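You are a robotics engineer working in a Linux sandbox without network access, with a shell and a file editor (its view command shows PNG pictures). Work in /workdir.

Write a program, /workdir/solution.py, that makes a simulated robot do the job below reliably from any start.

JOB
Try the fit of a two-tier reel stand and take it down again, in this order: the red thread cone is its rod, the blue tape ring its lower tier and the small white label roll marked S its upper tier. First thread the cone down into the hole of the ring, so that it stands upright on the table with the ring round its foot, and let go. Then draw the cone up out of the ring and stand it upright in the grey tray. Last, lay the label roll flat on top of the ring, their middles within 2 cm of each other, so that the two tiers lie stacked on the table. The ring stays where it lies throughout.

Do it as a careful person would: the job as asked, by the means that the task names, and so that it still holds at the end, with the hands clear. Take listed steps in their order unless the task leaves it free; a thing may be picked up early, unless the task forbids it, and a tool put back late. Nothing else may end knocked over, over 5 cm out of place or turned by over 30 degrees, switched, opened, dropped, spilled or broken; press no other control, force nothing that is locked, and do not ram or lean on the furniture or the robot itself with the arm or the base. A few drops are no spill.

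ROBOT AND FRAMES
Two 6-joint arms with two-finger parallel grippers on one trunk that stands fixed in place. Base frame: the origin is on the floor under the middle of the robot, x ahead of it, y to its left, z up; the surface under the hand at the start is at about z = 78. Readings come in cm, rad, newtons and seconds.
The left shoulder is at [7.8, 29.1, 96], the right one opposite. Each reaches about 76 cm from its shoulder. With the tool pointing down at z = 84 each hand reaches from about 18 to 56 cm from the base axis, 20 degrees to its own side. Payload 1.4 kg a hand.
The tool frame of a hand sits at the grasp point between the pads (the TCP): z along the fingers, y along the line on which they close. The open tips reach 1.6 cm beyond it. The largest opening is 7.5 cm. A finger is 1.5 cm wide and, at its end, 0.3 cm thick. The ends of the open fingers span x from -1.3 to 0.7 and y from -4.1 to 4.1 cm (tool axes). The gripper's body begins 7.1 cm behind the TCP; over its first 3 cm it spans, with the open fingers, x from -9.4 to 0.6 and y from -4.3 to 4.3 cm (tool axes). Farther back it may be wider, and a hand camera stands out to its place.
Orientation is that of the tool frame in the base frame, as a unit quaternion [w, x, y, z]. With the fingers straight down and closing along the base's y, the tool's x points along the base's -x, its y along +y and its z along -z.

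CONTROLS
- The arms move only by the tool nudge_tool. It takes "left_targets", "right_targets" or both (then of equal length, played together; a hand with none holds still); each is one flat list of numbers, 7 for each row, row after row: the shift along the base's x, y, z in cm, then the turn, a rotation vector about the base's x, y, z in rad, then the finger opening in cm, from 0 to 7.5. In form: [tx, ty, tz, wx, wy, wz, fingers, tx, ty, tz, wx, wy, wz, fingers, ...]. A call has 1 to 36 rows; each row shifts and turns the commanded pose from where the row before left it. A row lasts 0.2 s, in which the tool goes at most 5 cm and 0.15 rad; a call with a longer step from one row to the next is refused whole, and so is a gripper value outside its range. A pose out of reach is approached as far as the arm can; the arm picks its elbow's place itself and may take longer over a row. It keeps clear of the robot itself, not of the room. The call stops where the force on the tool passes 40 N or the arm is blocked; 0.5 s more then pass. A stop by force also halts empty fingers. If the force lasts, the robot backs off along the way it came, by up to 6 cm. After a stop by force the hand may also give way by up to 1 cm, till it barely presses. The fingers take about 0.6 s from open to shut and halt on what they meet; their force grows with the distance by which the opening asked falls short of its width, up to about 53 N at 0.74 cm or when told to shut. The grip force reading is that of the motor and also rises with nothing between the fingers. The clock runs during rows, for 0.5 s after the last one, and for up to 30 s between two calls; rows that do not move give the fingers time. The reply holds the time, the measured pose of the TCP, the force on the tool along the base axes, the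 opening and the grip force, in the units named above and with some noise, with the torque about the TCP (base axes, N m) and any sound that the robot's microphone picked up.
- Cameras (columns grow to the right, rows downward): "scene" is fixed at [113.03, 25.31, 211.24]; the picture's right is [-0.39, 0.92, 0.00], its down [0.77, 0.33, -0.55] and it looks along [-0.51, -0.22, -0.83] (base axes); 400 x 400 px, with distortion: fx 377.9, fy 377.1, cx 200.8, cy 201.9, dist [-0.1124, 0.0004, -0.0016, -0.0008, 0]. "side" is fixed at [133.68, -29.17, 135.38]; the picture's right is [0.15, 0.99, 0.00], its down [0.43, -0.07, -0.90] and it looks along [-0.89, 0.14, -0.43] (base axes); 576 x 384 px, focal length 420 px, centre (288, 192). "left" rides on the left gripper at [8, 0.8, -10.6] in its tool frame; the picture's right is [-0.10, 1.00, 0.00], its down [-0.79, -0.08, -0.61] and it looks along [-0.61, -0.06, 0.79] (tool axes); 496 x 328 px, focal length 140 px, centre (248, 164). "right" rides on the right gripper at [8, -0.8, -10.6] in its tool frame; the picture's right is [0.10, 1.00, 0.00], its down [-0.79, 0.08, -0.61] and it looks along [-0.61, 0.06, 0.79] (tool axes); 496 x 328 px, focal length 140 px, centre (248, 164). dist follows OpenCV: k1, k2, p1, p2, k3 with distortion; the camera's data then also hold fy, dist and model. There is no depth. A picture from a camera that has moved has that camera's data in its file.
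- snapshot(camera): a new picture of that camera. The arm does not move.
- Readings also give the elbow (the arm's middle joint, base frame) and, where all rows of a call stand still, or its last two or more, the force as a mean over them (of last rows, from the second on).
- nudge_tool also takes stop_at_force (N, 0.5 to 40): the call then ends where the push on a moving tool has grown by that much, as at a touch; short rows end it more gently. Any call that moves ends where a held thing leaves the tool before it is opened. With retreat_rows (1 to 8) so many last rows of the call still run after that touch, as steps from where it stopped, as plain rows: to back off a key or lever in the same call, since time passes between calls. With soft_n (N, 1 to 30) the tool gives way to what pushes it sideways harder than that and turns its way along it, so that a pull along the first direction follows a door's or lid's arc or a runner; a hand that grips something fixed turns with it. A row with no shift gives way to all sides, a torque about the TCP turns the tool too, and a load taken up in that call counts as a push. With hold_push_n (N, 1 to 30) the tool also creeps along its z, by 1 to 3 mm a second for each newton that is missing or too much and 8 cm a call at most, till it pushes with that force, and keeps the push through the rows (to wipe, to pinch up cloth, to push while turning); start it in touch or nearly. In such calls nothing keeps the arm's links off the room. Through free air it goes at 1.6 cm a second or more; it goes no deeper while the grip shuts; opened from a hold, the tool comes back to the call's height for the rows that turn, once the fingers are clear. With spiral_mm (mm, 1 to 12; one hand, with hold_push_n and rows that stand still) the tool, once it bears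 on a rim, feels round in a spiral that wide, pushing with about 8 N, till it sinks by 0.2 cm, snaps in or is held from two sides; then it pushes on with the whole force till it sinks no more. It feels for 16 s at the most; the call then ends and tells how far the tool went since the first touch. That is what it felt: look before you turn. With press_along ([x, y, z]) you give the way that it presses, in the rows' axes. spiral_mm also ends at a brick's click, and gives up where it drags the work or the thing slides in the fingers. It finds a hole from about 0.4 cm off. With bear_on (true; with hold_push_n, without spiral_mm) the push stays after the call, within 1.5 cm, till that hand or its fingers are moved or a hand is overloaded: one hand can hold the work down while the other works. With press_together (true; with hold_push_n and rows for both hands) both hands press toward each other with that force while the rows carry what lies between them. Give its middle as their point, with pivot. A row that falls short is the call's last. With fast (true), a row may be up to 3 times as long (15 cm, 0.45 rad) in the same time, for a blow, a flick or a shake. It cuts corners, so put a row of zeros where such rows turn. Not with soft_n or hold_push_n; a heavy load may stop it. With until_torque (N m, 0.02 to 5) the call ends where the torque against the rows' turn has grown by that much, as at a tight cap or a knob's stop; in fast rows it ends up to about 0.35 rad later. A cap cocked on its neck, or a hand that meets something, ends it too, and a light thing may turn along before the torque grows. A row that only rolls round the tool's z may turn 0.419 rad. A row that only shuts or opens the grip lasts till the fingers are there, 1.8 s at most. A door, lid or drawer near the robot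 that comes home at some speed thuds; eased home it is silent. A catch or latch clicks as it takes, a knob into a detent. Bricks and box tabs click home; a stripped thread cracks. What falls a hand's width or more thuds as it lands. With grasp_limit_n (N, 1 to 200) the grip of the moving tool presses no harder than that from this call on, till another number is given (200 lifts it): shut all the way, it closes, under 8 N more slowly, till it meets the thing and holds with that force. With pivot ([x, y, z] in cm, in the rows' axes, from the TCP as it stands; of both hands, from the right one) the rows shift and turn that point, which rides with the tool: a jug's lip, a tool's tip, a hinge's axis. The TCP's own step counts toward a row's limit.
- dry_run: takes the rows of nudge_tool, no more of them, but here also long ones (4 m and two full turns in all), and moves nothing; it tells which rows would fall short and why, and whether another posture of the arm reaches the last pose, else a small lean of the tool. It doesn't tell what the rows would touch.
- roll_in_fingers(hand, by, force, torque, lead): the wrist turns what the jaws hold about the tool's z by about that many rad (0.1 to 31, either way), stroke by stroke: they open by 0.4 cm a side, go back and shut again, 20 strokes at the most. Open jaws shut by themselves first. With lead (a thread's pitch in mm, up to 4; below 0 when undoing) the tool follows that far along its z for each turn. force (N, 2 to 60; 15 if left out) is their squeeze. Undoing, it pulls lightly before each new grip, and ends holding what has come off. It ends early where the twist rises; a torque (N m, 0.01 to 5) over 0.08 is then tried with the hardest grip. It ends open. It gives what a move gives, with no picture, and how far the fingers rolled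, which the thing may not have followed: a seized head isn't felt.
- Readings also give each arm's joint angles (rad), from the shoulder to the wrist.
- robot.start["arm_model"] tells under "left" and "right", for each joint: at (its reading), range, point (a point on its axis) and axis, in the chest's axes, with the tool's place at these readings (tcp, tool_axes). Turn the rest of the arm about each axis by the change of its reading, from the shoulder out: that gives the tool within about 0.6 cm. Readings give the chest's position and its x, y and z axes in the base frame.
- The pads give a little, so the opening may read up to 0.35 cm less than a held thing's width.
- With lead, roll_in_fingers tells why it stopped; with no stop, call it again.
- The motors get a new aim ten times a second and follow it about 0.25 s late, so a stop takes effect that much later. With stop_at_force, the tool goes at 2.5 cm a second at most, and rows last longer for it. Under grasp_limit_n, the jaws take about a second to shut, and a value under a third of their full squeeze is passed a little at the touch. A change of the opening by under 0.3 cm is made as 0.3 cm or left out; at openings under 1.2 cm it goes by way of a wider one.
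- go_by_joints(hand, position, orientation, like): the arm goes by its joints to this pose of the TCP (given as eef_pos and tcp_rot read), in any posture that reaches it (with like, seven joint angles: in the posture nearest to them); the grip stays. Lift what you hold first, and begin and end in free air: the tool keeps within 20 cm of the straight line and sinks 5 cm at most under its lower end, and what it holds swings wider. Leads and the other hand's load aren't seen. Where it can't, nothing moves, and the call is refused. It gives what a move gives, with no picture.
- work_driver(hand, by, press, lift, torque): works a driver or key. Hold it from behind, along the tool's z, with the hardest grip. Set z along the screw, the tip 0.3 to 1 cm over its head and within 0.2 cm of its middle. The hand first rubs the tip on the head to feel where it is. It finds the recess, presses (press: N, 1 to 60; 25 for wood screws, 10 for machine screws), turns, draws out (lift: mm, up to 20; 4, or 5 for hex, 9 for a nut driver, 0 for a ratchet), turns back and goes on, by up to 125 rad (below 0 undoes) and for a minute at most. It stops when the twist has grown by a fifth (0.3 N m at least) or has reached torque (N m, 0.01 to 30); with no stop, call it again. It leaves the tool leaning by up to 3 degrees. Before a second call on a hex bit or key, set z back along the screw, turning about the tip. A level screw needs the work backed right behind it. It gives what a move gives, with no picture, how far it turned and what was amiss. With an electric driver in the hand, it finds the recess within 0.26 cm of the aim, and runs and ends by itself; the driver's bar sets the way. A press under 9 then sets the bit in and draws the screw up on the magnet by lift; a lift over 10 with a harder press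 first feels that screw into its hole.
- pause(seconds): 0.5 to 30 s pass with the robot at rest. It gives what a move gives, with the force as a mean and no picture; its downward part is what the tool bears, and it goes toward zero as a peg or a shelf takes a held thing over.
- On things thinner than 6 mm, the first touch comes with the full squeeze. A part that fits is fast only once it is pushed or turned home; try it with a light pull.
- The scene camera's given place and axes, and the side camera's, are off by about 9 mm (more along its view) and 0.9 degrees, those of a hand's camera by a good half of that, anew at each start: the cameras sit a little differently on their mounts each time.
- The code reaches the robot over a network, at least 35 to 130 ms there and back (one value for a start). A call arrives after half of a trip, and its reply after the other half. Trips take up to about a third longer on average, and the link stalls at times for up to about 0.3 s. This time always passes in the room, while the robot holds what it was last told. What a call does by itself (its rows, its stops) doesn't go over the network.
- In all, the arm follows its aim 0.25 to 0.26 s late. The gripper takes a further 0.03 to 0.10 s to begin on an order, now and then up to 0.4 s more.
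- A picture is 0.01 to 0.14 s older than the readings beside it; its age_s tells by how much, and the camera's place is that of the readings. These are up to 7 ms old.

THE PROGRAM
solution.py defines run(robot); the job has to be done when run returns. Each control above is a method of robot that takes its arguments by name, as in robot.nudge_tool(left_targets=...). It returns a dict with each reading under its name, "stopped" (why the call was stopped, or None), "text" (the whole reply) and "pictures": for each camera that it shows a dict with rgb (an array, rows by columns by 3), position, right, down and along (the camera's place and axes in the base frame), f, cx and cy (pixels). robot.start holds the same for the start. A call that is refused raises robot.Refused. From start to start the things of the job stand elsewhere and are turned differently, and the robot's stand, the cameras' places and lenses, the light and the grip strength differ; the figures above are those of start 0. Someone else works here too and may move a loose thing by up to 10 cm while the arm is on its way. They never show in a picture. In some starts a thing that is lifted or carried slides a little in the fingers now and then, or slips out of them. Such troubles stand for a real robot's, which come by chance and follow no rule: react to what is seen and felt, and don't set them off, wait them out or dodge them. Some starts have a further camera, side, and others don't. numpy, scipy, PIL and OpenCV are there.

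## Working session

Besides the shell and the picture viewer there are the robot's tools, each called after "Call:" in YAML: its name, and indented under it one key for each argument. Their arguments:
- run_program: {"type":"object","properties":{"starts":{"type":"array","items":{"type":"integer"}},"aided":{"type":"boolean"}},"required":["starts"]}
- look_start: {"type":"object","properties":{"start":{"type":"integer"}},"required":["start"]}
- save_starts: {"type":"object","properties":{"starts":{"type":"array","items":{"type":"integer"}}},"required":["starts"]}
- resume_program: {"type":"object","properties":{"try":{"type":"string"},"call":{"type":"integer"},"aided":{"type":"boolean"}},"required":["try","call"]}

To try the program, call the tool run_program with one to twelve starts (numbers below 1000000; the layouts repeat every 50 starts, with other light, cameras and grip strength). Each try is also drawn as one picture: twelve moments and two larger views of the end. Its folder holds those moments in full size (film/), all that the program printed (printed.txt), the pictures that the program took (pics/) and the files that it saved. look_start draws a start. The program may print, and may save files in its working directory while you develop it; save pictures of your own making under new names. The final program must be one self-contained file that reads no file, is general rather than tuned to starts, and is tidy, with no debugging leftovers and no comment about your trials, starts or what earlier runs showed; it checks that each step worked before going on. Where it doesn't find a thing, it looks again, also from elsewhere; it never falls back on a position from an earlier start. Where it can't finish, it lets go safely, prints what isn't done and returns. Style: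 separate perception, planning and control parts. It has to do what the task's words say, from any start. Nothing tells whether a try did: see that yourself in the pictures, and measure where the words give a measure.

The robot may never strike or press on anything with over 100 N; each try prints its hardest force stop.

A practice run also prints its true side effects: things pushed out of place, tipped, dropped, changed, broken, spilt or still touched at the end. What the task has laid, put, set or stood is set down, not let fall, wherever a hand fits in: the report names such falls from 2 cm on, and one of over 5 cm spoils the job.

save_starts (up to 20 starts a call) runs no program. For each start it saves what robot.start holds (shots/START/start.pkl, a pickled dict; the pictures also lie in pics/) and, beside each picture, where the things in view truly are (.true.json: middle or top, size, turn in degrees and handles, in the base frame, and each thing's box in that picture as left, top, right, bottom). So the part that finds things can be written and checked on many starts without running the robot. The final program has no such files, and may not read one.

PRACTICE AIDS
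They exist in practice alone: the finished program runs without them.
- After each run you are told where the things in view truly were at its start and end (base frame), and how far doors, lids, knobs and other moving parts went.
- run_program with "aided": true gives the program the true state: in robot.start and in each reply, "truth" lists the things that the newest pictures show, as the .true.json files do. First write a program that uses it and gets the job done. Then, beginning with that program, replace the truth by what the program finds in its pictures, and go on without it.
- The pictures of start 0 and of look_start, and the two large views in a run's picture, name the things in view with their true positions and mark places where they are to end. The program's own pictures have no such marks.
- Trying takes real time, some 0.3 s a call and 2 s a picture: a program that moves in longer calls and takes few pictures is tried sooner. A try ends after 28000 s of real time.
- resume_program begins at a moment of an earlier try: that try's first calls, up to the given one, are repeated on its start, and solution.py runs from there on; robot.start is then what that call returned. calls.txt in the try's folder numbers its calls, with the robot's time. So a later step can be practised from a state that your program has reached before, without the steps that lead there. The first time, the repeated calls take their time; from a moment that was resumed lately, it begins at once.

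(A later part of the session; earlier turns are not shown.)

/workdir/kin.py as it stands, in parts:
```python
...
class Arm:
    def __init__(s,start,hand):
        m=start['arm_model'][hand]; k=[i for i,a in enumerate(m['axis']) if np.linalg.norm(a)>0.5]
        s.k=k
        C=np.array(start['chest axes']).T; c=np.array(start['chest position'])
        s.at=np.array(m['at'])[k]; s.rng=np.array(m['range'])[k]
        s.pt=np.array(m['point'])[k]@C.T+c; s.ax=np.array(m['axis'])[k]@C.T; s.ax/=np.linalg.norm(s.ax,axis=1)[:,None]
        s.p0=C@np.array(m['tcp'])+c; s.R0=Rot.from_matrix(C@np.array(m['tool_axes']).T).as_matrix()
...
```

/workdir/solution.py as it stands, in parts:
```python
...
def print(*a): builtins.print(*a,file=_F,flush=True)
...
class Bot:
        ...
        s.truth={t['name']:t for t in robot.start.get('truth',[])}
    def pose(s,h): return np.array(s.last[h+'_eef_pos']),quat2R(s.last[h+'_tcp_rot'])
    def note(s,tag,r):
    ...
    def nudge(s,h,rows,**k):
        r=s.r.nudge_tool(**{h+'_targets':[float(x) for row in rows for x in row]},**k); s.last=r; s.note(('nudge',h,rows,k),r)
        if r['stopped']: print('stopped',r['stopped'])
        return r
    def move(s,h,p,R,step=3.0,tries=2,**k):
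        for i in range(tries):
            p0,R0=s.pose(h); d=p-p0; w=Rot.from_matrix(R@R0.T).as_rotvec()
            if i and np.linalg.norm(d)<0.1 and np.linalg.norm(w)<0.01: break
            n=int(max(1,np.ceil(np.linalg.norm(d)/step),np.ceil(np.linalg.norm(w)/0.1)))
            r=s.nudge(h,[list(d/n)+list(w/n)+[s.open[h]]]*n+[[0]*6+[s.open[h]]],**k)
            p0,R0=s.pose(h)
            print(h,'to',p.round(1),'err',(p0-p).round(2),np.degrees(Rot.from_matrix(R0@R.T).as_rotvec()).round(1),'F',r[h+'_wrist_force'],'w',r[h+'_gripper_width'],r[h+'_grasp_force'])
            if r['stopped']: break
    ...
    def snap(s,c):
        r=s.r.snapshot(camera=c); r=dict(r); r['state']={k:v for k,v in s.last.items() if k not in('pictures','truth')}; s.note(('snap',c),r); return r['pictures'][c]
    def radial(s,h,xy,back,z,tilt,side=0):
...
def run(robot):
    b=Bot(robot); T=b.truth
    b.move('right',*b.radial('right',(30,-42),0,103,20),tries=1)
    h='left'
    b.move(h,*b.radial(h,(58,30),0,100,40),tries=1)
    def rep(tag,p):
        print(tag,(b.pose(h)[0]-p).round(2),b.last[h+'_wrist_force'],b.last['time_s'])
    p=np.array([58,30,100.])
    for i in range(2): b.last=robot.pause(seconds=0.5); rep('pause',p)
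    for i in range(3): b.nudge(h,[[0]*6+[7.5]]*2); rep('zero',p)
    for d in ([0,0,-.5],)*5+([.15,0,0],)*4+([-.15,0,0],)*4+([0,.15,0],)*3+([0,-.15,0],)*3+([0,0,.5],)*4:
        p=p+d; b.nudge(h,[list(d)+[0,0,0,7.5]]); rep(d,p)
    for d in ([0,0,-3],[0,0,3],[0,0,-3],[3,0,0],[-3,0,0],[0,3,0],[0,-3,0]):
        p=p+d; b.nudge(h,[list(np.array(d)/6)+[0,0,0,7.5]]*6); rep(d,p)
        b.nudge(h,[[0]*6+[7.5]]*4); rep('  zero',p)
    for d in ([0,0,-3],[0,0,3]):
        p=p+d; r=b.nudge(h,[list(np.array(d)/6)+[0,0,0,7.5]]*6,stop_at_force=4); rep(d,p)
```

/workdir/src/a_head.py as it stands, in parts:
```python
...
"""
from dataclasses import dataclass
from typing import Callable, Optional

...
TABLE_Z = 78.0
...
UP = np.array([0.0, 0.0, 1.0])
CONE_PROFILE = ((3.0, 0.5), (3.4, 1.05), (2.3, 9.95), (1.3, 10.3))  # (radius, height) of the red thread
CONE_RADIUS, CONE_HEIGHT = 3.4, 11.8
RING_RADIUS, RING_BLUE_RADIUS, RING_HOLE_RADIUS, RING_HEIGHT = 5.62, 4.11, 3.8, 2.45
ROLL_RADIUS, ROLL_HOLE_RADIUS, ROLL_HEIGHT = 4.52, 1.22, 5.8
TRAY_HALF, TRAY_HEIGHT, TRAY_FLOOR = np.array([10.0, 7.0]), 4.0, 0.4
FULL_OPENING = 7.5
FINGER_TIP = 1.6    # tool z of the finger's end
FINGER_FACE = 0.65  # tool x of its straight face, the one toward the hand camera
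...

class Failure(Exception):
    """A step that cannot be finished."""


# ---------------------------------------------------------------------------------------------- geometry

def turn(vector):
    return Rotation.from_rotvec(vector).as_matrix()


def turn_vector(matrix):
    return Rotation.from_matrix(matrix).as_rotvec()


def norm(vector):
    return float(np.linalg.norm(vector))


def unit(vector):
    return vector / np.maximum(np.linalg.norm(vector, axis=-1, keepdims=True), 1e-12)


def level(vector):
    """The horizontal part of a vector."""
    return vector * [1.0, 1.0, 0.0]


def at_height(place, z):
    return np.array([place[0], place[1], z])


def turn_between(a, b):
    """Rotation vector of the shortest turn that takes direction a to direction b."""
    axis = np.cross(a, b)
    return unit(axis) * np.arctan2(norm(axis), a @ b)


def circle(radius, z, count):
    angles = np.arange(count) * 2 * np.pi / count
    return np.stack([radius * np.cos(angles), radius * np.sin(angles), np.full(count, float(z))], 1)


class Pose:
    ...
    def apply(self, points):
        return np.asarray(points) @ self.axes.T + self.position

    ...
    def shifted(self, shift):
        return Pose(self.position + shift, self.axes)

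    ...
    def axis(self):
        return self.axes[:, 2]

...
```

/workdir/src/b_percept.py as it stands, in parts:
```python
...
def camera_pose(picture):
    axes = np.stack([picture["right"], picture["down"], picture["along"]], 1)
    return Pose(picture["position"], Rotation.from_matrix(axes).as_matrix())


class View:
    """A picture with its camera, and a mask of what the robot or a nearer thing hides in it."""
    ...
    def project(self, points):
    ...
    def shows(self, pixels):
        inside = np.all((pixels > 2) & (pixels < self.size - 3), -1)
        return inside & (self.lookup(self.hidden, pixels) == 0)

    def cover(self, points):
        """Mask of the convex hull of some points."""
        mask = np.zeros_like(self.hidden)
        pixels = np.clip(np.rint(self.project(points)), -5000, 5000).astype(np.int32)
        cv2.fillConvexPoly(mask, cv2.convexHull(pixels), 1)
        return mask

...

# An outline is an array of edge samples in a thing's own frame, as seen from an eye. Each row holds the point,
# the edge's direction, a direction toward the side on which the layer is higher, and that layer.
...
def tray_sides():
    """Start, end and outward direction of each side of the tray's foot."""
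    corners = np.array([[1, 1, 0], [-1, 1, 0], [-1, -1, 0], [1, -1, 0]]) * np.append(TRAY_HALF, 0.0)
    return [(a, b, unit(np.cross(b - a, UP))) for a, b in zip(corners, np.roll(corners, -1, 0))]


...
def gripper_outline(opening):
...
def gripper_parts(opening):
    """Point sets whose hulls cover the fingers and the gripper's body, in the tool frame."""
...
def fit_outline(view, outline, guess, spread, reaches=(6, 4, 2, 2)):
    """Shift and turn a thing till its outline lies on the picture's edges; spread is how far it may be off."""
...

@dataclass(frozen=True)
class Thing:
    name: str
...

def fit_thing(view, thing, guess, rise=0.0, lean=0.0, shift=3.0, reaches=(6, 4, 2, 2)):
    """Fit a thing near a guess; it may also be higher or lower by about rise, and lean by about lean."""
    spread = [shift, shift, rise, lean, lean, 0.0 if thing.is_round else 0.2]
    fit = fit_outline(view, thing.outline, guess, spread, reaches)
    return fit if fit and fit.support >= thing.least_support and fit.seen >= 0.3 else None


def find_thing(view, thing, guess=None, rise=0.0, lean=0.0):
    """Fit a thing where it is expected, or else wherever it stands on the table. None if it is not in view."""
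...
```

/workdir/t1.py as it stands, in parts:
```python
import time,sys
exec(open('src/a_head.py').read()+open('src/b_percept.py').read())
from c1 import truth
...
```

```bash
cd /workdir; python3 - <<'E'
s=open('src/b_percept.py').read()
old=s[s.index("    def cover(self, points):"):s.index("# An outline is an array")]
new='''    def behind(self, parts):
        """This view, without what the convex hulls of these point sets cover."""
        mask = np.zeros_like(self.hidden)
        for points in parts:
            if np.min((points - self.camera.position) @ self.camera.axis) > 0.5:
                pixels = np.clip(np.rint(self.project(points)), -5000, 5000).astype(np.int32)
                cv2.fillConvexPoly(mask, cv2.convexHull(pixels), 1)
        view = copy.copy(self)
        view.hidden = self.hidden | cv2.dilate(mask, np.ones((5, 5), np.uint8))
        return view


'''
s=s.replace(old,new)
old=s[s.index("@dataclass(frozen=True)\nclass Thing"):s.index("def fit_thing")]
new='''def round_hull(profile):
    return [np.vstack([circle(radius, z, 24) for radius, z in profile])]


def ring_walls():
    rims = np.stack([circle(r, z, 16) for r in (RING_HOLE_RADIUS, RING_RADIUS) for z in (0.0, RING_HEIGHT)], 1)
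    return list(np.concatenate([rims, np.roll(rims, 1, 0)], 1))


def tray_walls():
    return [np.array([a, b, a + TRAY_HEIGHT * UP, b + TRAY_HEIGHT * UP]) for a, b, _ in tray_sides()]


@dataclass(frozen=True, eq=False)
class Thing:
    name: str
    radius: float
    height: float
    parts: list           # point sets whose hulls make it up
    outline: Callable
    guesses: Callable
    least_support: float
    is_round: bool = True


CONE = Thing("thread cone", CONE_RADIUS, CONE_HEIGHT, round_hull(((3.0, 0.0), *CONE_PROFILE, (1.3, CONE_HEIGHT))),
             cone_outline, cone_guesses, 0.65)
RING = Thing("tape ring", RING_RADIUS, RING_HEIGHT, ring_walls(), ring_outline, ring_guesses, 0.6)
ROLL = Thing("label roll", ROLL_RADIUS, ROLL_HEIGHT, round_hull(((ROLL_RADIUS, 0.0), (ROLL_RADIUS, ROLL_HEIGHT))),
             roll_outline, roll_guesses, 0.6)
TRAY = Thing("tray", norm(TRAY_HALF), TRAY_HEIGHT, tray_walls(), tray_outline, tray_guesses, 0.55, is_round=False)
THINGS = (CONE, ROLL, RING, TRAY)


'''
s=s.replace(old,new)
s+='''class HandEye:
    """How one hand and its camera truly lie, given what the motors read.

    The camera's mount is measured on the fingers. The tool's turn and height errors are tracked by a Kalman
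    filter, from things that are known to stand upright on the table.
    """

    def __init__(self, picture, reading):
        self.given_mount = reading.inverse() @ camera_pose(picture)
        self.mount = self.given_mount
        self.is_calibrated = False
        self.error = np.zeros(4)  # turn about the tool's axes, height
        self.covariance = np.diag([0.06, 0.06, 0.06, 1.0]) ** 2

    def true_pose(self, reading):
        return Pose(reading.position + self.error[3] * UP, reading.axes @ turn(self.error[:3]))

    def reading_for(self, pose):
        return Pose(pose.position - self.error[3] * UP, pose.axes @ turn(-self.error[:3]))

    def reading_of(self, picture):
        return camera_pose(picture) @ self.given_mount.inverse()

    def camera(self, reading):
        return self.true_pose(reading) @ self.mount

    def calibrate(self, picture, opening):
        view = View(picture)
        view.camera = self.given_mount
        rows = gripper_outline(opening)
        fit = fit_outline(view, lambda _eye: rows, Pose(np.zeros(3)), [0.5] * 3 + [0.006] * 3, (16, 10, 6, 3, 2, 2))
        if fit and fit.support > 0.8:
            self.mount, self.is_calibrated = fit.pose.inverse() @ self.given_mount, True
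        trace("mount", fit.pose.position, np.degrees(turn_vector(fit.pose.axes)), fit.support)  #DBG

    def drift(self, distance, angle):
        """The errors change as the arm moves."""
        turned, risen = 0.001 + 0.0003 * distance + 0.02 * angle, 0.05 + 0.015 * distance + 0.6 * angle
        self.covariance += np.diag([turned, turned, turned, risen]) ** 2

    def doubt(self):
        """How much higher or lower, and how far aslant, an upright thing may seem."""
        lean = np.sqrt(np.max(np.diag(self.covariance)[:3]))
        return 0.8 + np.sqrt(self.covariance[3, 3]) + 15 * lean, 0.05 + lean

    def level_by(self, fit, floor, reading):
        """Learn from a thing that stands at this height. False if it cannot be standing there."""
        tool = self.true_pose(reading)
        arm = fit.pose.position - tool.position
        miss = np.array([fit.pose.position[2] - floor, *turn_between(UP, fit.pose.axis)[:2]])
        effect = np.column_stack([np.vstack([np.cross(arm, UP) @ tool.axes, tool.axes[:2]]), [1, 0, 0]])
        noise = fit.covariance[2:5, 2:5] + np.diag([0.06 + 0.006 * norm(arm), 0.008, 0.008]) ** 2
        inverse = np.linalg.inv(effect @ self.covariance @ effect.T + noise)
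        trace("   level", miss * [1, 57.3, 57.3], "sd", np.sqrt(np.diag(noise)) * [1, 57.3, 57.3], "chi", miss @ inverse @ miss)  #DBG
        if miss @ inverse @ miss > 20:
            return False
        gain = self.covariance @ effect.T @ inverse
        self.error -= gain @ miss
        self.covariance -= gain @ effect @ self.covariance
        return True


class Table:
    """Where the things were last seen."""

    def __init__(self):
        self.poses = {}

    def floor_under(self, thing, place):
        """The height at which a thing would stand at this place."""
        ring, tray = self.poses.get(RING), self.poses.get(TRAY)
        if thing is ROLL and ring and norm(level(place - ring.position)) < 4.0:
            return TABLE_Z + RING_HEIGHT
        if thing in (CONE, ROLL) and tray and np.all(np.abs(tray.inverse().apply(place)[:2]) < TRAY_HALF - 1.5):
            return TABLE_Z + TRAY_FLOOR
        return TABLE_Z

    def clear_view(self, view, thing):
        """The view without what other things may hide of this one."""
        if thing not in self.poses:
            return view
        place = self.poses[thing].position
        toward_eye = unit(level(view.camera.position - place))
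        parts = [pose.apply(part) for other, pose in self.poses.items() if other is not thing for part in other.parts]
        return view.behind([part for part in parts if np.max((part - place) @ toward_eye) > 0.5
                            and np.max(part[:, 2]) > place[2] + 0.5 * (thing is ROLL) * ROLL_HEIGHT])

    def survey(self, picture, things):
        """Note roughly where a fixed camera shows these things. Returns those that it shows."""
        view = View(picture)
        fits = {thing: find_thing(view, thing, None, rise=1.0, lean=0.02) for thing in things}
        for thing, fit in fits.items():
            if fit:
                self.poses[thing] = upright(fit.pose, TABLE_Z)
                trace("survey", thing.name, fit.pose.position, fit.support)  #DBG
        return [thing for thing, fit in fits.items() if fit]

    def observe(self, view, eye, reading, wanted, held):
        """Update the things from a hand camera's view, seeking the wanted ones all over the table.

        Returns a dict of the things seen, which tells for each whether it stands upright on its floor.
        """
        standing, in_camera = {}, {}
        for thing in THINGS:
            guess = self.poses.get(thing)
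            clear = self.clear_view(view, thing)
            rise, lean = eye.doubt()
            if thing is held:
                fit = fit_thing(clear, thing, guess, rise=1.0, lean=0.15, shift=1.0, reaches=(12, 8, 5, 3, 2, 2))
            elif thing in wanted:
                fit = find_thing(clear, thing, guess, rise, lean if thing.is_round else 0.0)
            else:
                fit = guess and thing.is_round and fit_thing(clear, thing, guess, rise, lean)
                fit = fit if fit and fit.support > 0.8 and fit.seen > 0.5 else None
            if not fit:
                continue
            trace("  saw", thing.name, fit.pose.position, "lean %.1f sup %.2f seen %.2f" % (np.degrees(fit.pose.lean), fit.support, fit.seen))  #DBG
            self.poses[thing], in_camera[thing] = fit.pose, view.camera.inverse() @ fit.pose
            floor = self.floor_under(thing, fit.pose.position)
            standing[thing] = thing is not held and (not thing.is_round or eye.level_by(fit, floor, reading))
            view.camera = eye.camera(reading)
        for thing, pose in in_camera.items():
            self.poses[thing] = pose = view.camera @ pose
            if standing[thing]:
                pose = upright(pose, self.floor_under(thing, pose.position))
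                fit = fit_thing(self.clear_view(view, thing), thing, pose, reaches=(3, 2))
                self.poses[thing] = fit.pose if fit else pose
        return standing


def upright(pose, z):
    return Pose(at_height(pose.position, z), turn(turn_between(pose.axis, UP)) @ pose.axes)


'''
open('src/b_percept.py','w').write(s)
s=open('src/a_head.py').read()
s=s.replace("from dataclasses import dataclass\nfrom typing import Callable, Optional","import copy\nfrom dataclasses import dataclass\nfrom typing import Callable")
s=s.replace('''class Failure(Exception):
    """A step that cannot be finished."""
''','''class Failure(Exception):
    """A step that cannot be finished."""


class Setback(Exception):
    """Something went otherwise than planned, and the step is worth another try."""
''')
open('src/a_head.py','w').write(s)
E
cat > src/c_plan.py <<'E'
# ---------------------------------------------------------------------------------------------- planning

TOOL_DOWN = np.diag([-1.0, 1.0, -1.0])
WRIST_IN_TOOL = np.array([-4.4, 0.0, -24.0])
SHOULDER_OFFSET, SHOULDER_Z = 2.0, 96.0
WRIST_REACH = 50.4                       # from the shoulder, with the elbow still a little bent
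TILTS = np.radians(np.arange(28, 57))    # of the tool, outward from straight down
TRAVEL_Z = 98.0
CLEARANCE = 1.6                          # under a carried thing
CONE_GRIP_HEIGHT = 8.4
ROLL_GRIP_OPENING = 5.2
FINGER_SPAN_IN_HOLE = 1.85


class ArmPlanner:
    """Poses for one arm. The tool leans away from the arm's base, so that the fingers close level."""

    def __init__(self, base, eye):
        self.base, self.eye = level(np.array(base, float)), eye

    def outward(self, place):
        return unit(level(place - self.base))

    def pose(self, position, tilt):
        outward = self.outward(position)
        return Pose(position, turn(np.arctan2(outward[1], outward[0]) * UP) @ turn([0.0, -tilt, 0.0]) @ TOOL_DOWN)

    def polar(self, distance, bearing, z, tilt):
        return self.pose(self.base + [distance * np.cos(bearing), distance * np.sin(bearing), z], tilt)

    def reaches(self, pose):
        wrist = self.eye.reading_for(pose).apply(WRIST_IN_TOOL)
        return np.hypot(norm(level(wrist - self.base)) - SHOULDER_OFFSET, wrist[2] - SHOULDER_Z) < WRIST_REACH

    def tilt_for(self, positions):
        """The least tilt with which the hand reaches all these positions."""
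        return next((tilt for tilt in TILTS if all(self.reaches(self.pose(p, tilt)) for p in positions)), TILTS[-1])

    def lookout(self, place, back=11.0, z=TRAVEL_Z):
        position = at_height(place - back * self.outward(place), z)
        return self.pose(position, max(self.tilt_for([position]), np.radians(30)))

    def cone_grip(self, cone, tilt):
        return self.pose(cone.position + CONE_GRIP_HEIGHT * cone.axis + 0.2 * self.outward(cone.position), tilt)

    def roll_grip(self, roll, tilt):
        """One finger in the core hole, as deep as its wedge allows, and the other outside the wall."""
        depth, corner_ahead = finger_in_hole(tilt)
        hole = roll.apply([0.0, 0.0, ROLL_HEIGHT])
        axes = turn(turn_between(UP, roll.axis)) @ self.pose(hole, tilt).axes
        corner = hole - depth * roll.axis + corner_ahead * np.cross(axes[:, 1], roll.axis)
        return Pose(corner - axes @ [FINGER_FACE, -(ROLL_GRIP_OPENING / 2 + 0.1), FINGER_TIP], axes)

    def carrying(self, grip, foot, tilt):
        """The tool pose that brings a held thing's foot to this place; grip is its pose in the tool frame."""
        axes = self.pose(foot, tilt).axes
        slant = turn_between(axes @ grip.axis, UP)
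        axes = turn(unit(slant) * np.clip(norm(slant) - 0.02, 0.0, 0.2)) @ axes
        return Pose(foot - axes @ grip.position, axes)


def finger_in_hole(tilt):
    """How deep the lowest corner of a tilted finger goes into the roll's hole, and how far ahead of its middle."""
    ahead = 1.0 * np.cos(tilt)
    depth = min((FINGER_SPAN_IN_HOLE - ahead) / np.tan(tilt), 1.65)
    return depth, (depth * np.tan(tilt) - ahead) / 2


def carry_height(thing, start, end, poses):
    """The lowest height of a carried thing's foot that clears all that stands along its way."""
    way = level(start + np.linspace(0, 1, 40)[:, None] * (end - start))
    top = TABLE_Z
    for other, pose in poses.items():
        local = np.abs(pose.inverse().apply(way + pose.position[2] * UP)[:, :2])
        if other.is_round:
            gap = np.linalg.norm(local, axis=1) - other.radius
        else:
            gap = np.linalg.norm(np.maximum(local - TRAY_HALF, 0.0), axis=1)
        if other is not thing and gap.min() < thing.radius + 2.5:
            top = max(top, pose.position[2] + other.height)
    return top + CLEARANCE


def eased_shares(distance, angle, step):
    """Shares of a move for its rows, with a gentle start and end."""
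    for count in range(1, 200):
        weights = np.minimum(np.minimum(np.arange(count) + 1, count - np.arange(count)), 3)
        shares = weights / weights.sum()
        if shares.max() * distance <= step and shares.max() * angle <= 0.1:
            break
    return shares


E
cat > src/d_control.py <<'E'
# ----------------------------------------------------------------------------------------------- control

FREE_STEP, CARRY_STEP, FINE_STEP = 3.5, 1.8, 0.6  # cm in a row
GUARD_FORCE = 28.0
MOST_ROWS = 36
ATTEMPTS = 6


class Hand:
    """One arm with its gripper and camera. Its poses are true ones, not those that the motors read."""

    def __init__(self, robot, side):
        self.robot, self.side = robot, side
        self.reading, self.width = self.read(robot.start)
        self.eye = HandEye(robot.start["pictures"][side], self.reading)
        base = np.array(robot.start["arm_model"][side]["point"][0]) + robot.start["chest position"]
        self.plan = ArmPlanner(base, self.eye)
        self.opening = FULL_OPENING
        self.lead = np.zeros(6)  # of the command over the reading: the joints are soft and stick
        self.held = self.grip = None

    def read(self, reply):
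        w, x, y, z = reply[self.side + "_tcp_rot"]
        pose = Pose(reply[self.side + "_eef_pos"], Rotation.from_quat([x, y, z, w]).as_matrix())
        return pose, reply[self.side + "_gripper_width"]

    @property
    def tool(self):
        return self.eye.true_pose(self.reading)

    @property
    def load(self):
        """The pose of the held thing."""
        return self.tool @ self.grip

    def way_to(self, reading):
        return np.append(reading.position - self.reading.position, turn_vector(reading.axes @ self.reading.axes.T))

    def send(self, steps, **options):
        """Play these shifts and turns of the command. Returns why the arm stopped, if it did."""
        rows = [float(value) for step in steps for value in (*step, self.opening)]
        reply = self.robot.nudge_tool(**{self.side + "_targets": rows}, **options)
        reading, self.width = self.read(reply)
        moved = self.way_to(reading)
        self.eye.drift(norm(moved[:3]), norm(moved[3:]))
        self.reading = reading
        limit = np.array([1.5] * 3 + [0.05] * 3)
        self.lead = np.zeros(6) if reply["stopped"] else np.clip(self.lead + np.sum(steps, 0) - moved, -limit, limit)
        trace(" send", np.sum(steps, 0)[:3], "moved", moved[:3], "lead", self.lead[:3], "F", reply[self.side + "_wrist_force"], "w", self.width, reply[self.side + "_grasp_force"], reply["stopped"] or "", {k: v for k, v in reply.items() if "sound" in k or "heard" in k} or "", "t", reply["time_s"])  #DBG
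        return reply["stopped"]

    def move(self, goal, step=FINE_STEP):
        """Go straight to a pose. A short move counts on the joints' lag staying as it is."""
        way = self.way_to(self.eye.reading_for(goal))
        if norm(way[:3]) > 6.0:
            way -= self.lead
        steps = eased_shares(norm(way[:3]), norm(way[3:]), step)[:, None] * way
        options = {"stop_at_force": GUARD_FORCE} if step <= FINE_STEP else {}
        for first in range(0, len(steps), MOST_ROWS):
            stopped = self.send(steps[first:first + MOST_ROWS], **options)
            if stopped:
                raise Setback(stopped)

    def rise(self, z, step=FINE_STEP):
        if self.tool.position[2] < z - 0.3:
            self.move(Pose(at_height(self.tool.position, z), self.tool.axes), step)

    def travel(self, goal):
        """Take the empty hand to a pose, over all that stands on the table."""
        if self.tool.position[2] < TRAVEL_Z - 3.0 and norm(level(goal.position - self.tool.position)) > 8.0:
            self.move(self.plan.lookout(self.tool.position, back=3.0), CARRY_STEP)
        self.move(goal, FREE_STEP)

    def set_fingers(self, opening, **options):
        self.opening = opening
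        self.send(np.zeros((3, 6)), **options)

    def picture(self):
        picture = self.robot.snapshot(camera=self.side)["pictures"][self.side]
        self.reading = self.eye.reading_of(picture)
        return picture

    def view(self):
        view = View(self.picture())
        view.camera = self.eye.camera(self.reading)
        return view.behind([self.tool.apply(part) for part in gripper_parts(self.width)])

    def calibrate(self):
        """Hold the fingers up against the wall to see how the camera sits."""
        for bearing, tilt in ((0.0, 70), (-0.2, 80), (0.2, 62)):
            self.travel(self.plan.polar(42.0, bearing, 104.0, np.radians(tilt)))
            self.eye.calibrate(self.picture(), self.width)
            if self.eye.is_calibrated:
                return
        raise Failure(f"the {self.side} camera does not show the fingers")

    def park(self):
        self.travel(self.plan.polar(27.0, np.sign(self.plan.base[1]) * 0.5, 103.0, np.radians(20)))


class Job:
    def __init__(self, robot):
        self.robot = robot
        self.left, self.right = Hand(robot, "left"), Hand(robot, "right")
        self.table = Table()
        self.fixed_cameras = [name for name in ("side", "scene") if name in robot.start["pictures"]]
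        for name in self.fixed_cameras:
            self.table.survey(robot.start["pictures"][name], THINGS)

    # Looking

    def look(self, hand, *wanted):
        """Take a picture with a hand's camera. Returns the things seen, and whether each stands upright."""
        view = hand.view()
        if hand.held:
            self.table.poses[hand.held] = hand.load
        seen = self.table.observe(view, hand.eye, hand.reading, wanted, hand.held)
        if hand.held in seen:
            hand.grip = hand.tool.inverse() @ self.table.poses[hand.held]
        trace_look(self, hand, view, seen)  #DBG
        return seen

    def seek(self, hand, thing):
        """Bring a thing into view of the empty hand, from elsewhere if need be."""
        for bearing in (None, None, 0.0, -0.45, 0.45, -0.9, 0.9):
            if bearing is not None:
                hand.travel(hand.plan.polar(32.0, bearing, 104.0, np.radians(25)))
            elif thing in self.table.poses:
                hand.travel(hand.plan.lookout(self.table.poses[thing].position))
            if thing in self.look(hand, thing):
                return
            for name in self.fixed_cameras:
                self.table.survey(self.robot.snapshot(camera=name)["pictures"][name], [thing])
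        raise Failure(f"the {thing.name} was not found")

    # Picking up

    def servo(self, hand, goal_now, tolerance, step):
        """Move till the hand is at a goal, which each call of goal_now takes from a new picture."""
        for _ in range(7):
            goal = goal_now()
            miss = goal.position - hand.tool.position
            trace("miss", miss)  #DBG
            if norm(level(miss)) < tolerance and abs(miss[2]) < 1.5 * tolerance:
                return
            hand.move(goal, step)

    def approach(self, hand, thing, grip_for, stations):
        """Bring the open fingers to a thing by way of stations: (back, up, tolerance) from its grip pose."""
        def station(back, up):
            grip = grip_for(self.table.poses[thing])
            return grip.shifted(up * UP - back * hand.plan.outward(grip.position))

        def station_now(back, up, is_close):
            before = self.table.poses[thing].position
            if thing not in self.look(hand, thing):
                raise Setback(f"the {thing.name} is out of sight")
            if norm(self.table.poses[thing].position - before) > (1.5 if is_close else 3.5):
                raise Setback(f"the {thing.name} has moved")
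            return station(back, up)

        for index, (back, up, tolerance) in enumerate(stations):
            hand.move(station(back, up), FINE_STEP if index else CARRY_STEP)
            self.servo(hand, lambda: station_now(back, up, index > 0), tolerance, FINE_STEP)

    def pick(self, hand, thing, tilt):
        if thing is CONE:
            opening, force, widths = FULL_OPENING, 30.0, (3.8, 6.2)
            grip_for, stations = hand.plan.cone_grip, ((5.0, 4.5, 0.5), (0.0, 0.0, 0.3))
        else:
            opening, force, widths = ROLL_GRIP_OPENING, 45.0, (2.6, 4.4)
            depth = finger_in_hole(tilt)[0]
            grip_for, stations = hand.plan.roll_grip, ((2.0, 5.5, 0.6), (0.0, depth + 1.0, 0.17), (0.0, 0.0, 0.2))
        hand.set_fingers(opening)
        self.approach(hand, thing, lambda pose: grip_for(pose, tilt), stations)
        hand.set_fingers(0.0, grasp_limit_n=force)
        if not widths[0] < hand.width < widths[1]:
            raise Setback(f"the grip missed the {thing.name}")
        hand.held, hand.grip = thing, hand.tool.inverse() @ self.table.poses[thing]
        self.look(hand)

    # Setting down

    def hold_over(self, hand, base, z, tilt):
        """The pose that holds the load over the middle of a base, with its foot at this height."""
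        return hand.plan.carrying(hand.grip, at_height(self.table.poses[base].position, z), tilt)

    def line_up(self, hand, base, z, tilt, tolerance):
        def goal_now():
            seen = self.look(hand, base)
            if hand.held not in seen:
                raise Setback(f"the {hand.held.name} is not as it was in the hand")
            return self.hold_over(hand, base, z, tilt)

        self.servo(hand, goal_now, tolerance, FINE_STEP)

    def carry(self, hand, base, tilt):
        """Lift the load straight up and take it over the base."""
        thing, start = hand.held, hand.load.position
        z = carry_height(thing, start, self.table.poses[base].position, self.table.poses)
        for _ in range(8):
            if hand.load.position[2] > z - 0.3:
                break
            step_up = 1.2 if hand.load.position[2] < TABLE_Z + 1.5 else 6.0
            hand.move(hand.tool.shifted(at_height(start, min(z, hand.load.position[2] + step_up)) - hand.load.position))
            self.look(hand, base)
        hand.move(self.hold_over(hand, base, z, tilt), CARRY_STEP)
        self.line_up(hand, base, z, tilt, 0.6)

    def touch_down(self, hand, floor):
        for _ in range(5):
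            gap = hand.load.position[2] - floor
            hand.move(hand.tool.shifted(-min(gap + 0.35, 1.5) * UP))
            self.look(hand)
            trace("gap", hand.load.position[2] - floor)  #DBG
            if hand.load.position[2] - floor < 0.15:
                return
        raise Setback(f"the {hand.held.name} does not come down")

    def let_go(self, hand):
        """Open the fingers and draw them clear."""
        thing, hand.held = hand.held, None
        if thing is ROLL:
            hand.set_fingers(ROLL_GRIP_OPENING)
            hand.move(hand.tool.shifted(3.5 * UP - 0.3 * hand.plan.outward(hand.tool.position)))
        else:
            hand.set_fingers(FULL_OPENING)
            hand.move(hand.tool.shifted(-5.0 * hand.tool.axis))
        hand.move(hand.tool.shifted(4.0 * UP - 4.0 * hand.plan.outward(hand.tool.position)), CARRY_STEP)

    def put(self, hand, thing, base, floor, stages, is_done):
        """Take a thing and set it down in or on a base; stages are (height over the floor, tolerance)."""
        self.seek(hand, thing)
        if base not in self.table.poses:
            self.seek(hand, base)
        grip_height = CONE_GRIP_HEIGHT if thing is CONE else ROLL_HEIGHT
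        tilt = hand.plan.tilt_for([at_height(self.table.poses[t].position, TABLE_Z + grip_height + 5.0)
                                   for t in (thing, base)])
        trace("== put", thing.name, base.name, "tilt", np.degrees(tilt))  #DBG
        self.pick(hand, thing, tilt)
        self.carry(hand, base, tilt)
        for height, tolerance in stages:
            hand.move(self.hold_over(hand, base, floor + height, tilt))
            self.line_up(hand, base, floor + height, tilt, tolerance)
        self.touch_down(hand, floor)
        self.let_go(hand)
        self.robot.pause(seconds=1.0)
        self.look(hand, thing, base)

    def thread_cone(self):
        self.right.park()
        self.left.calibrate()
        self.put(self.left, CONE, RING, TABLE_Z, ((RING_HEIGHT + 0.7, 0.17), (RING_HEIGHT - 0.6, 0.2)), None)

    def stow_cone(self):
        self.put(self.left, CONE, TRAY, TABLE_Z + TRAY_FLOOR, ((1.2, 0.7),), None)
        self.left.park()

    def stack_roll(self):
        self.right.calibrate()
        self.put(self.right, ROLL, RING, TABLE_Z + RING_HEIGHT, ((0.9, 0.25),), None)
        self.right.park()


def run(robot):
    job = Job(robot)
    job.thread_cone()
    job.stow_cone()
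    job.stack_roll()
E
cat > src/z_debug.py <<'E'


# ================= development harness
import pickle, os, traceback
np.set_printoptions(precision=2, suppress=True, linewidth=200)
_F = open("out.txt", "w"); _LOG = []; _TRUTH = {}
_NAMES = {"thread cone": "thread cone", "tape ring": "masking tape", "label roll": "label roll", "tray": "label tray"}
def trace(*a):
    print(*[round(float(x), 2) if isinstance(x, (float, np.floating)) else x for x in a], file=_F, flush=True)
def trace_look(job, hand, view, seen):
    txt = []
    for t, st in seen.items():
        p = job.table.poses[t]; tr = _TRUTH.get(_NAMES[t.name])
        s = f"{t.name.split()[-1]}{'' if st else '*'} {p.position}"
        if not st: s += f" ax{np.degrees(p.axis[:2]).round(1)}"
        if tr: s += f" T{tr.get('centre', tr.get('top'))[:2]} z{tr.get('foot_top_z', [0])[0]} t{tr.get('tilt')}"
        txt.append(s)
    trace(f"LOOK {len(_LOG)} {hand.side} tcp", hand.tool.position, "err", np.degrees(hand.eye.error[:3]).round(1), hand.eye.error[3], " | ".join(txt))
    im = np.ascontiguousarray(view.rgb[..., ::-1].astype(np.uint8)); im = cv2.resize(im, None, fx=2, fy=2, interpolation=cv2.INTER_CUBIC)
    for t in seen:
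        p = job.table.poses[t]
        for u in view.project(p.apply(t.outline(p.inverse().apply(view.camera.position))[:, :3])):
            if abs(u).max() < 2000: cv2.circle(im, (int(u[0] * 2 + 1), int(u[1] * 2 + 1)), 1, (0, 255, 0), -1)
    cv2.imwrite(f"ov{len(_LOG):03d}.jpg", im[:480, 96:-96])
class _Proxy:
    def __init__(s, r): s._r = r; s.start = r.start; s.Refused = r.Refused; s._note(r.start)
    def _note(s, r):
        for t in r.get("truth", []): _TRUTH[t["name"]] = t
    def __getattr__(s, n):
        def f(**k):
            r = getattr(s._r, n)(**k); _LOG.append((n, k, r)); s._note(r); return r
        return f
_run = run
def run(robot):
    try: _run(_Proxy(robot))
    except Exception: traceback.print_exc(file=_F); print(traceback.format_exc().splitlines()[-1][:200])
    finally: _F.flush(); pickle.dump((robot.start, _LOG), open("log.pkl", "wb"))
E
cat > build.sh <<'E'
#!/bin/bash
cd /workdir
if [ "$1" = final ]; then cat src/a_head.py src/b_percept.py src/c_plan.py src/d_control.py | grep -v '#DBG' > solution.py
else cat src/a_head.py src/b_percept.py src/c_plan.py src/d_control.py src/z_debug.py > solution.py; fi
python3 -m py_compile solution.py
E
chmod +x build.sh; ./build.sh
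```

```text
(no output)
```

Call:
run_program:
  starts: [0]
  aided: true

```text
start 0: the program ran to its end; ended at 110 s after 101 calls; force stops 1, the hardest at 42 N; side effects: roll s is still touched; picture: runs/007_start0/film.png
truly, at the start (base frame, cm): thread cone middle [36.8, 19.2, 83.9], turned 40.0 degrees; olive table leaf top [41.5, -8.0, 78.0], turned -90.0 degrees; label tray top [51.5, 35.5, 78.4], turned 87.0 degrees; label roll middle [48.6, -39.3, 80.9], turned -61.0 degrees; masking tape middle [40.5, 2.6, 79.2], turned -90.0 degrees; sorting tray middle [51.5, 35.5, 80.0], turned 87.0 degrees; shirt back panel middle [69.0, -14.1, 78.3], its own corners [[59.4, 14.8, 78.3], [60.0, -42.5, 78.2], [63.8, -40.6, 78.4], [71.1, 2.0, 78.5]], 57% lying open
truly, at the end (base frame, cm): thread cone middle [51.4, 35.4, 84.3], turned 64.0 degrees; olive table leaf top [41.5, -8.0, 78.0], turned -90.0 degrees; label tray top [51.5, 35.5, 78.4], turned 87.0 degrees; label roll middle [48.6, -39.3, 80.9], turned -61.0 degrees; masking tape middle [40.5, 2.5, 79.2], turned -90.0 degrees; shirt back panel middle [69.0, -14.1, 78.3], its own corners [[59.4, 14.8, 78.3], [60.0, -42.5, 78.2], [63.8, -40.6, 78.4], [71.1, 2.0, 78.5]], 57% lying open; sorting tray middle [51.5, 35.5, 80.0], turned 87.0 degrees; shirt back panel middle [77.9, -13.9, 78.1], its own corners [[59.2, 15.6, 78.1], [60.1, -44.2, 78.0], [95.4, -41.1, 78.0], [93.1, 14.2, 78.1]], 100% lying open; shirt back panel middle [77.3, -13.2, 78.2], its own corners [[58.4, 14.3, 78.2], [59.8, -41.2, 78.2], [94.6, -38.8, 78.2], [87.6, 6.3, 78.3]], 100% lying open; shirt back panel middle [77.6, -12.3, 78.0], its own corners [[57.9, 16.2, 78.0], [60.4, -42.3, 78.0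], [95.4, -38.6, 78.0], [92.6, 16.3, 78.0]], 100% lying open; steam iron middle [91.2, -56.0, 86.3], turned 17.0 degrees; iron heat dial middle [88.6, -52.6, 87.1], turned to 180.0 degrees (shut 0.0, open 240.0); uncut label strip middle [66.6, -75.8, 75.0], its own corners [[36.5, -68.5, 75.0], [35.7, -74.3, 75.0], [96.7, -83.1, 75.0], [97.5, -77.3, 75.0]], 100% lying open
truly, parts that move: iron heat dial turns from 0 (shut) to 240 (open) degrees: 180 at the start, 180 to 180 on the way, 180 at the end
<run_path>.Setback: stopped in row 3 (right hand): the force on the tool passed its limit at 42 N (the readings are from after the stop); the commanded pose is now the measured one
```

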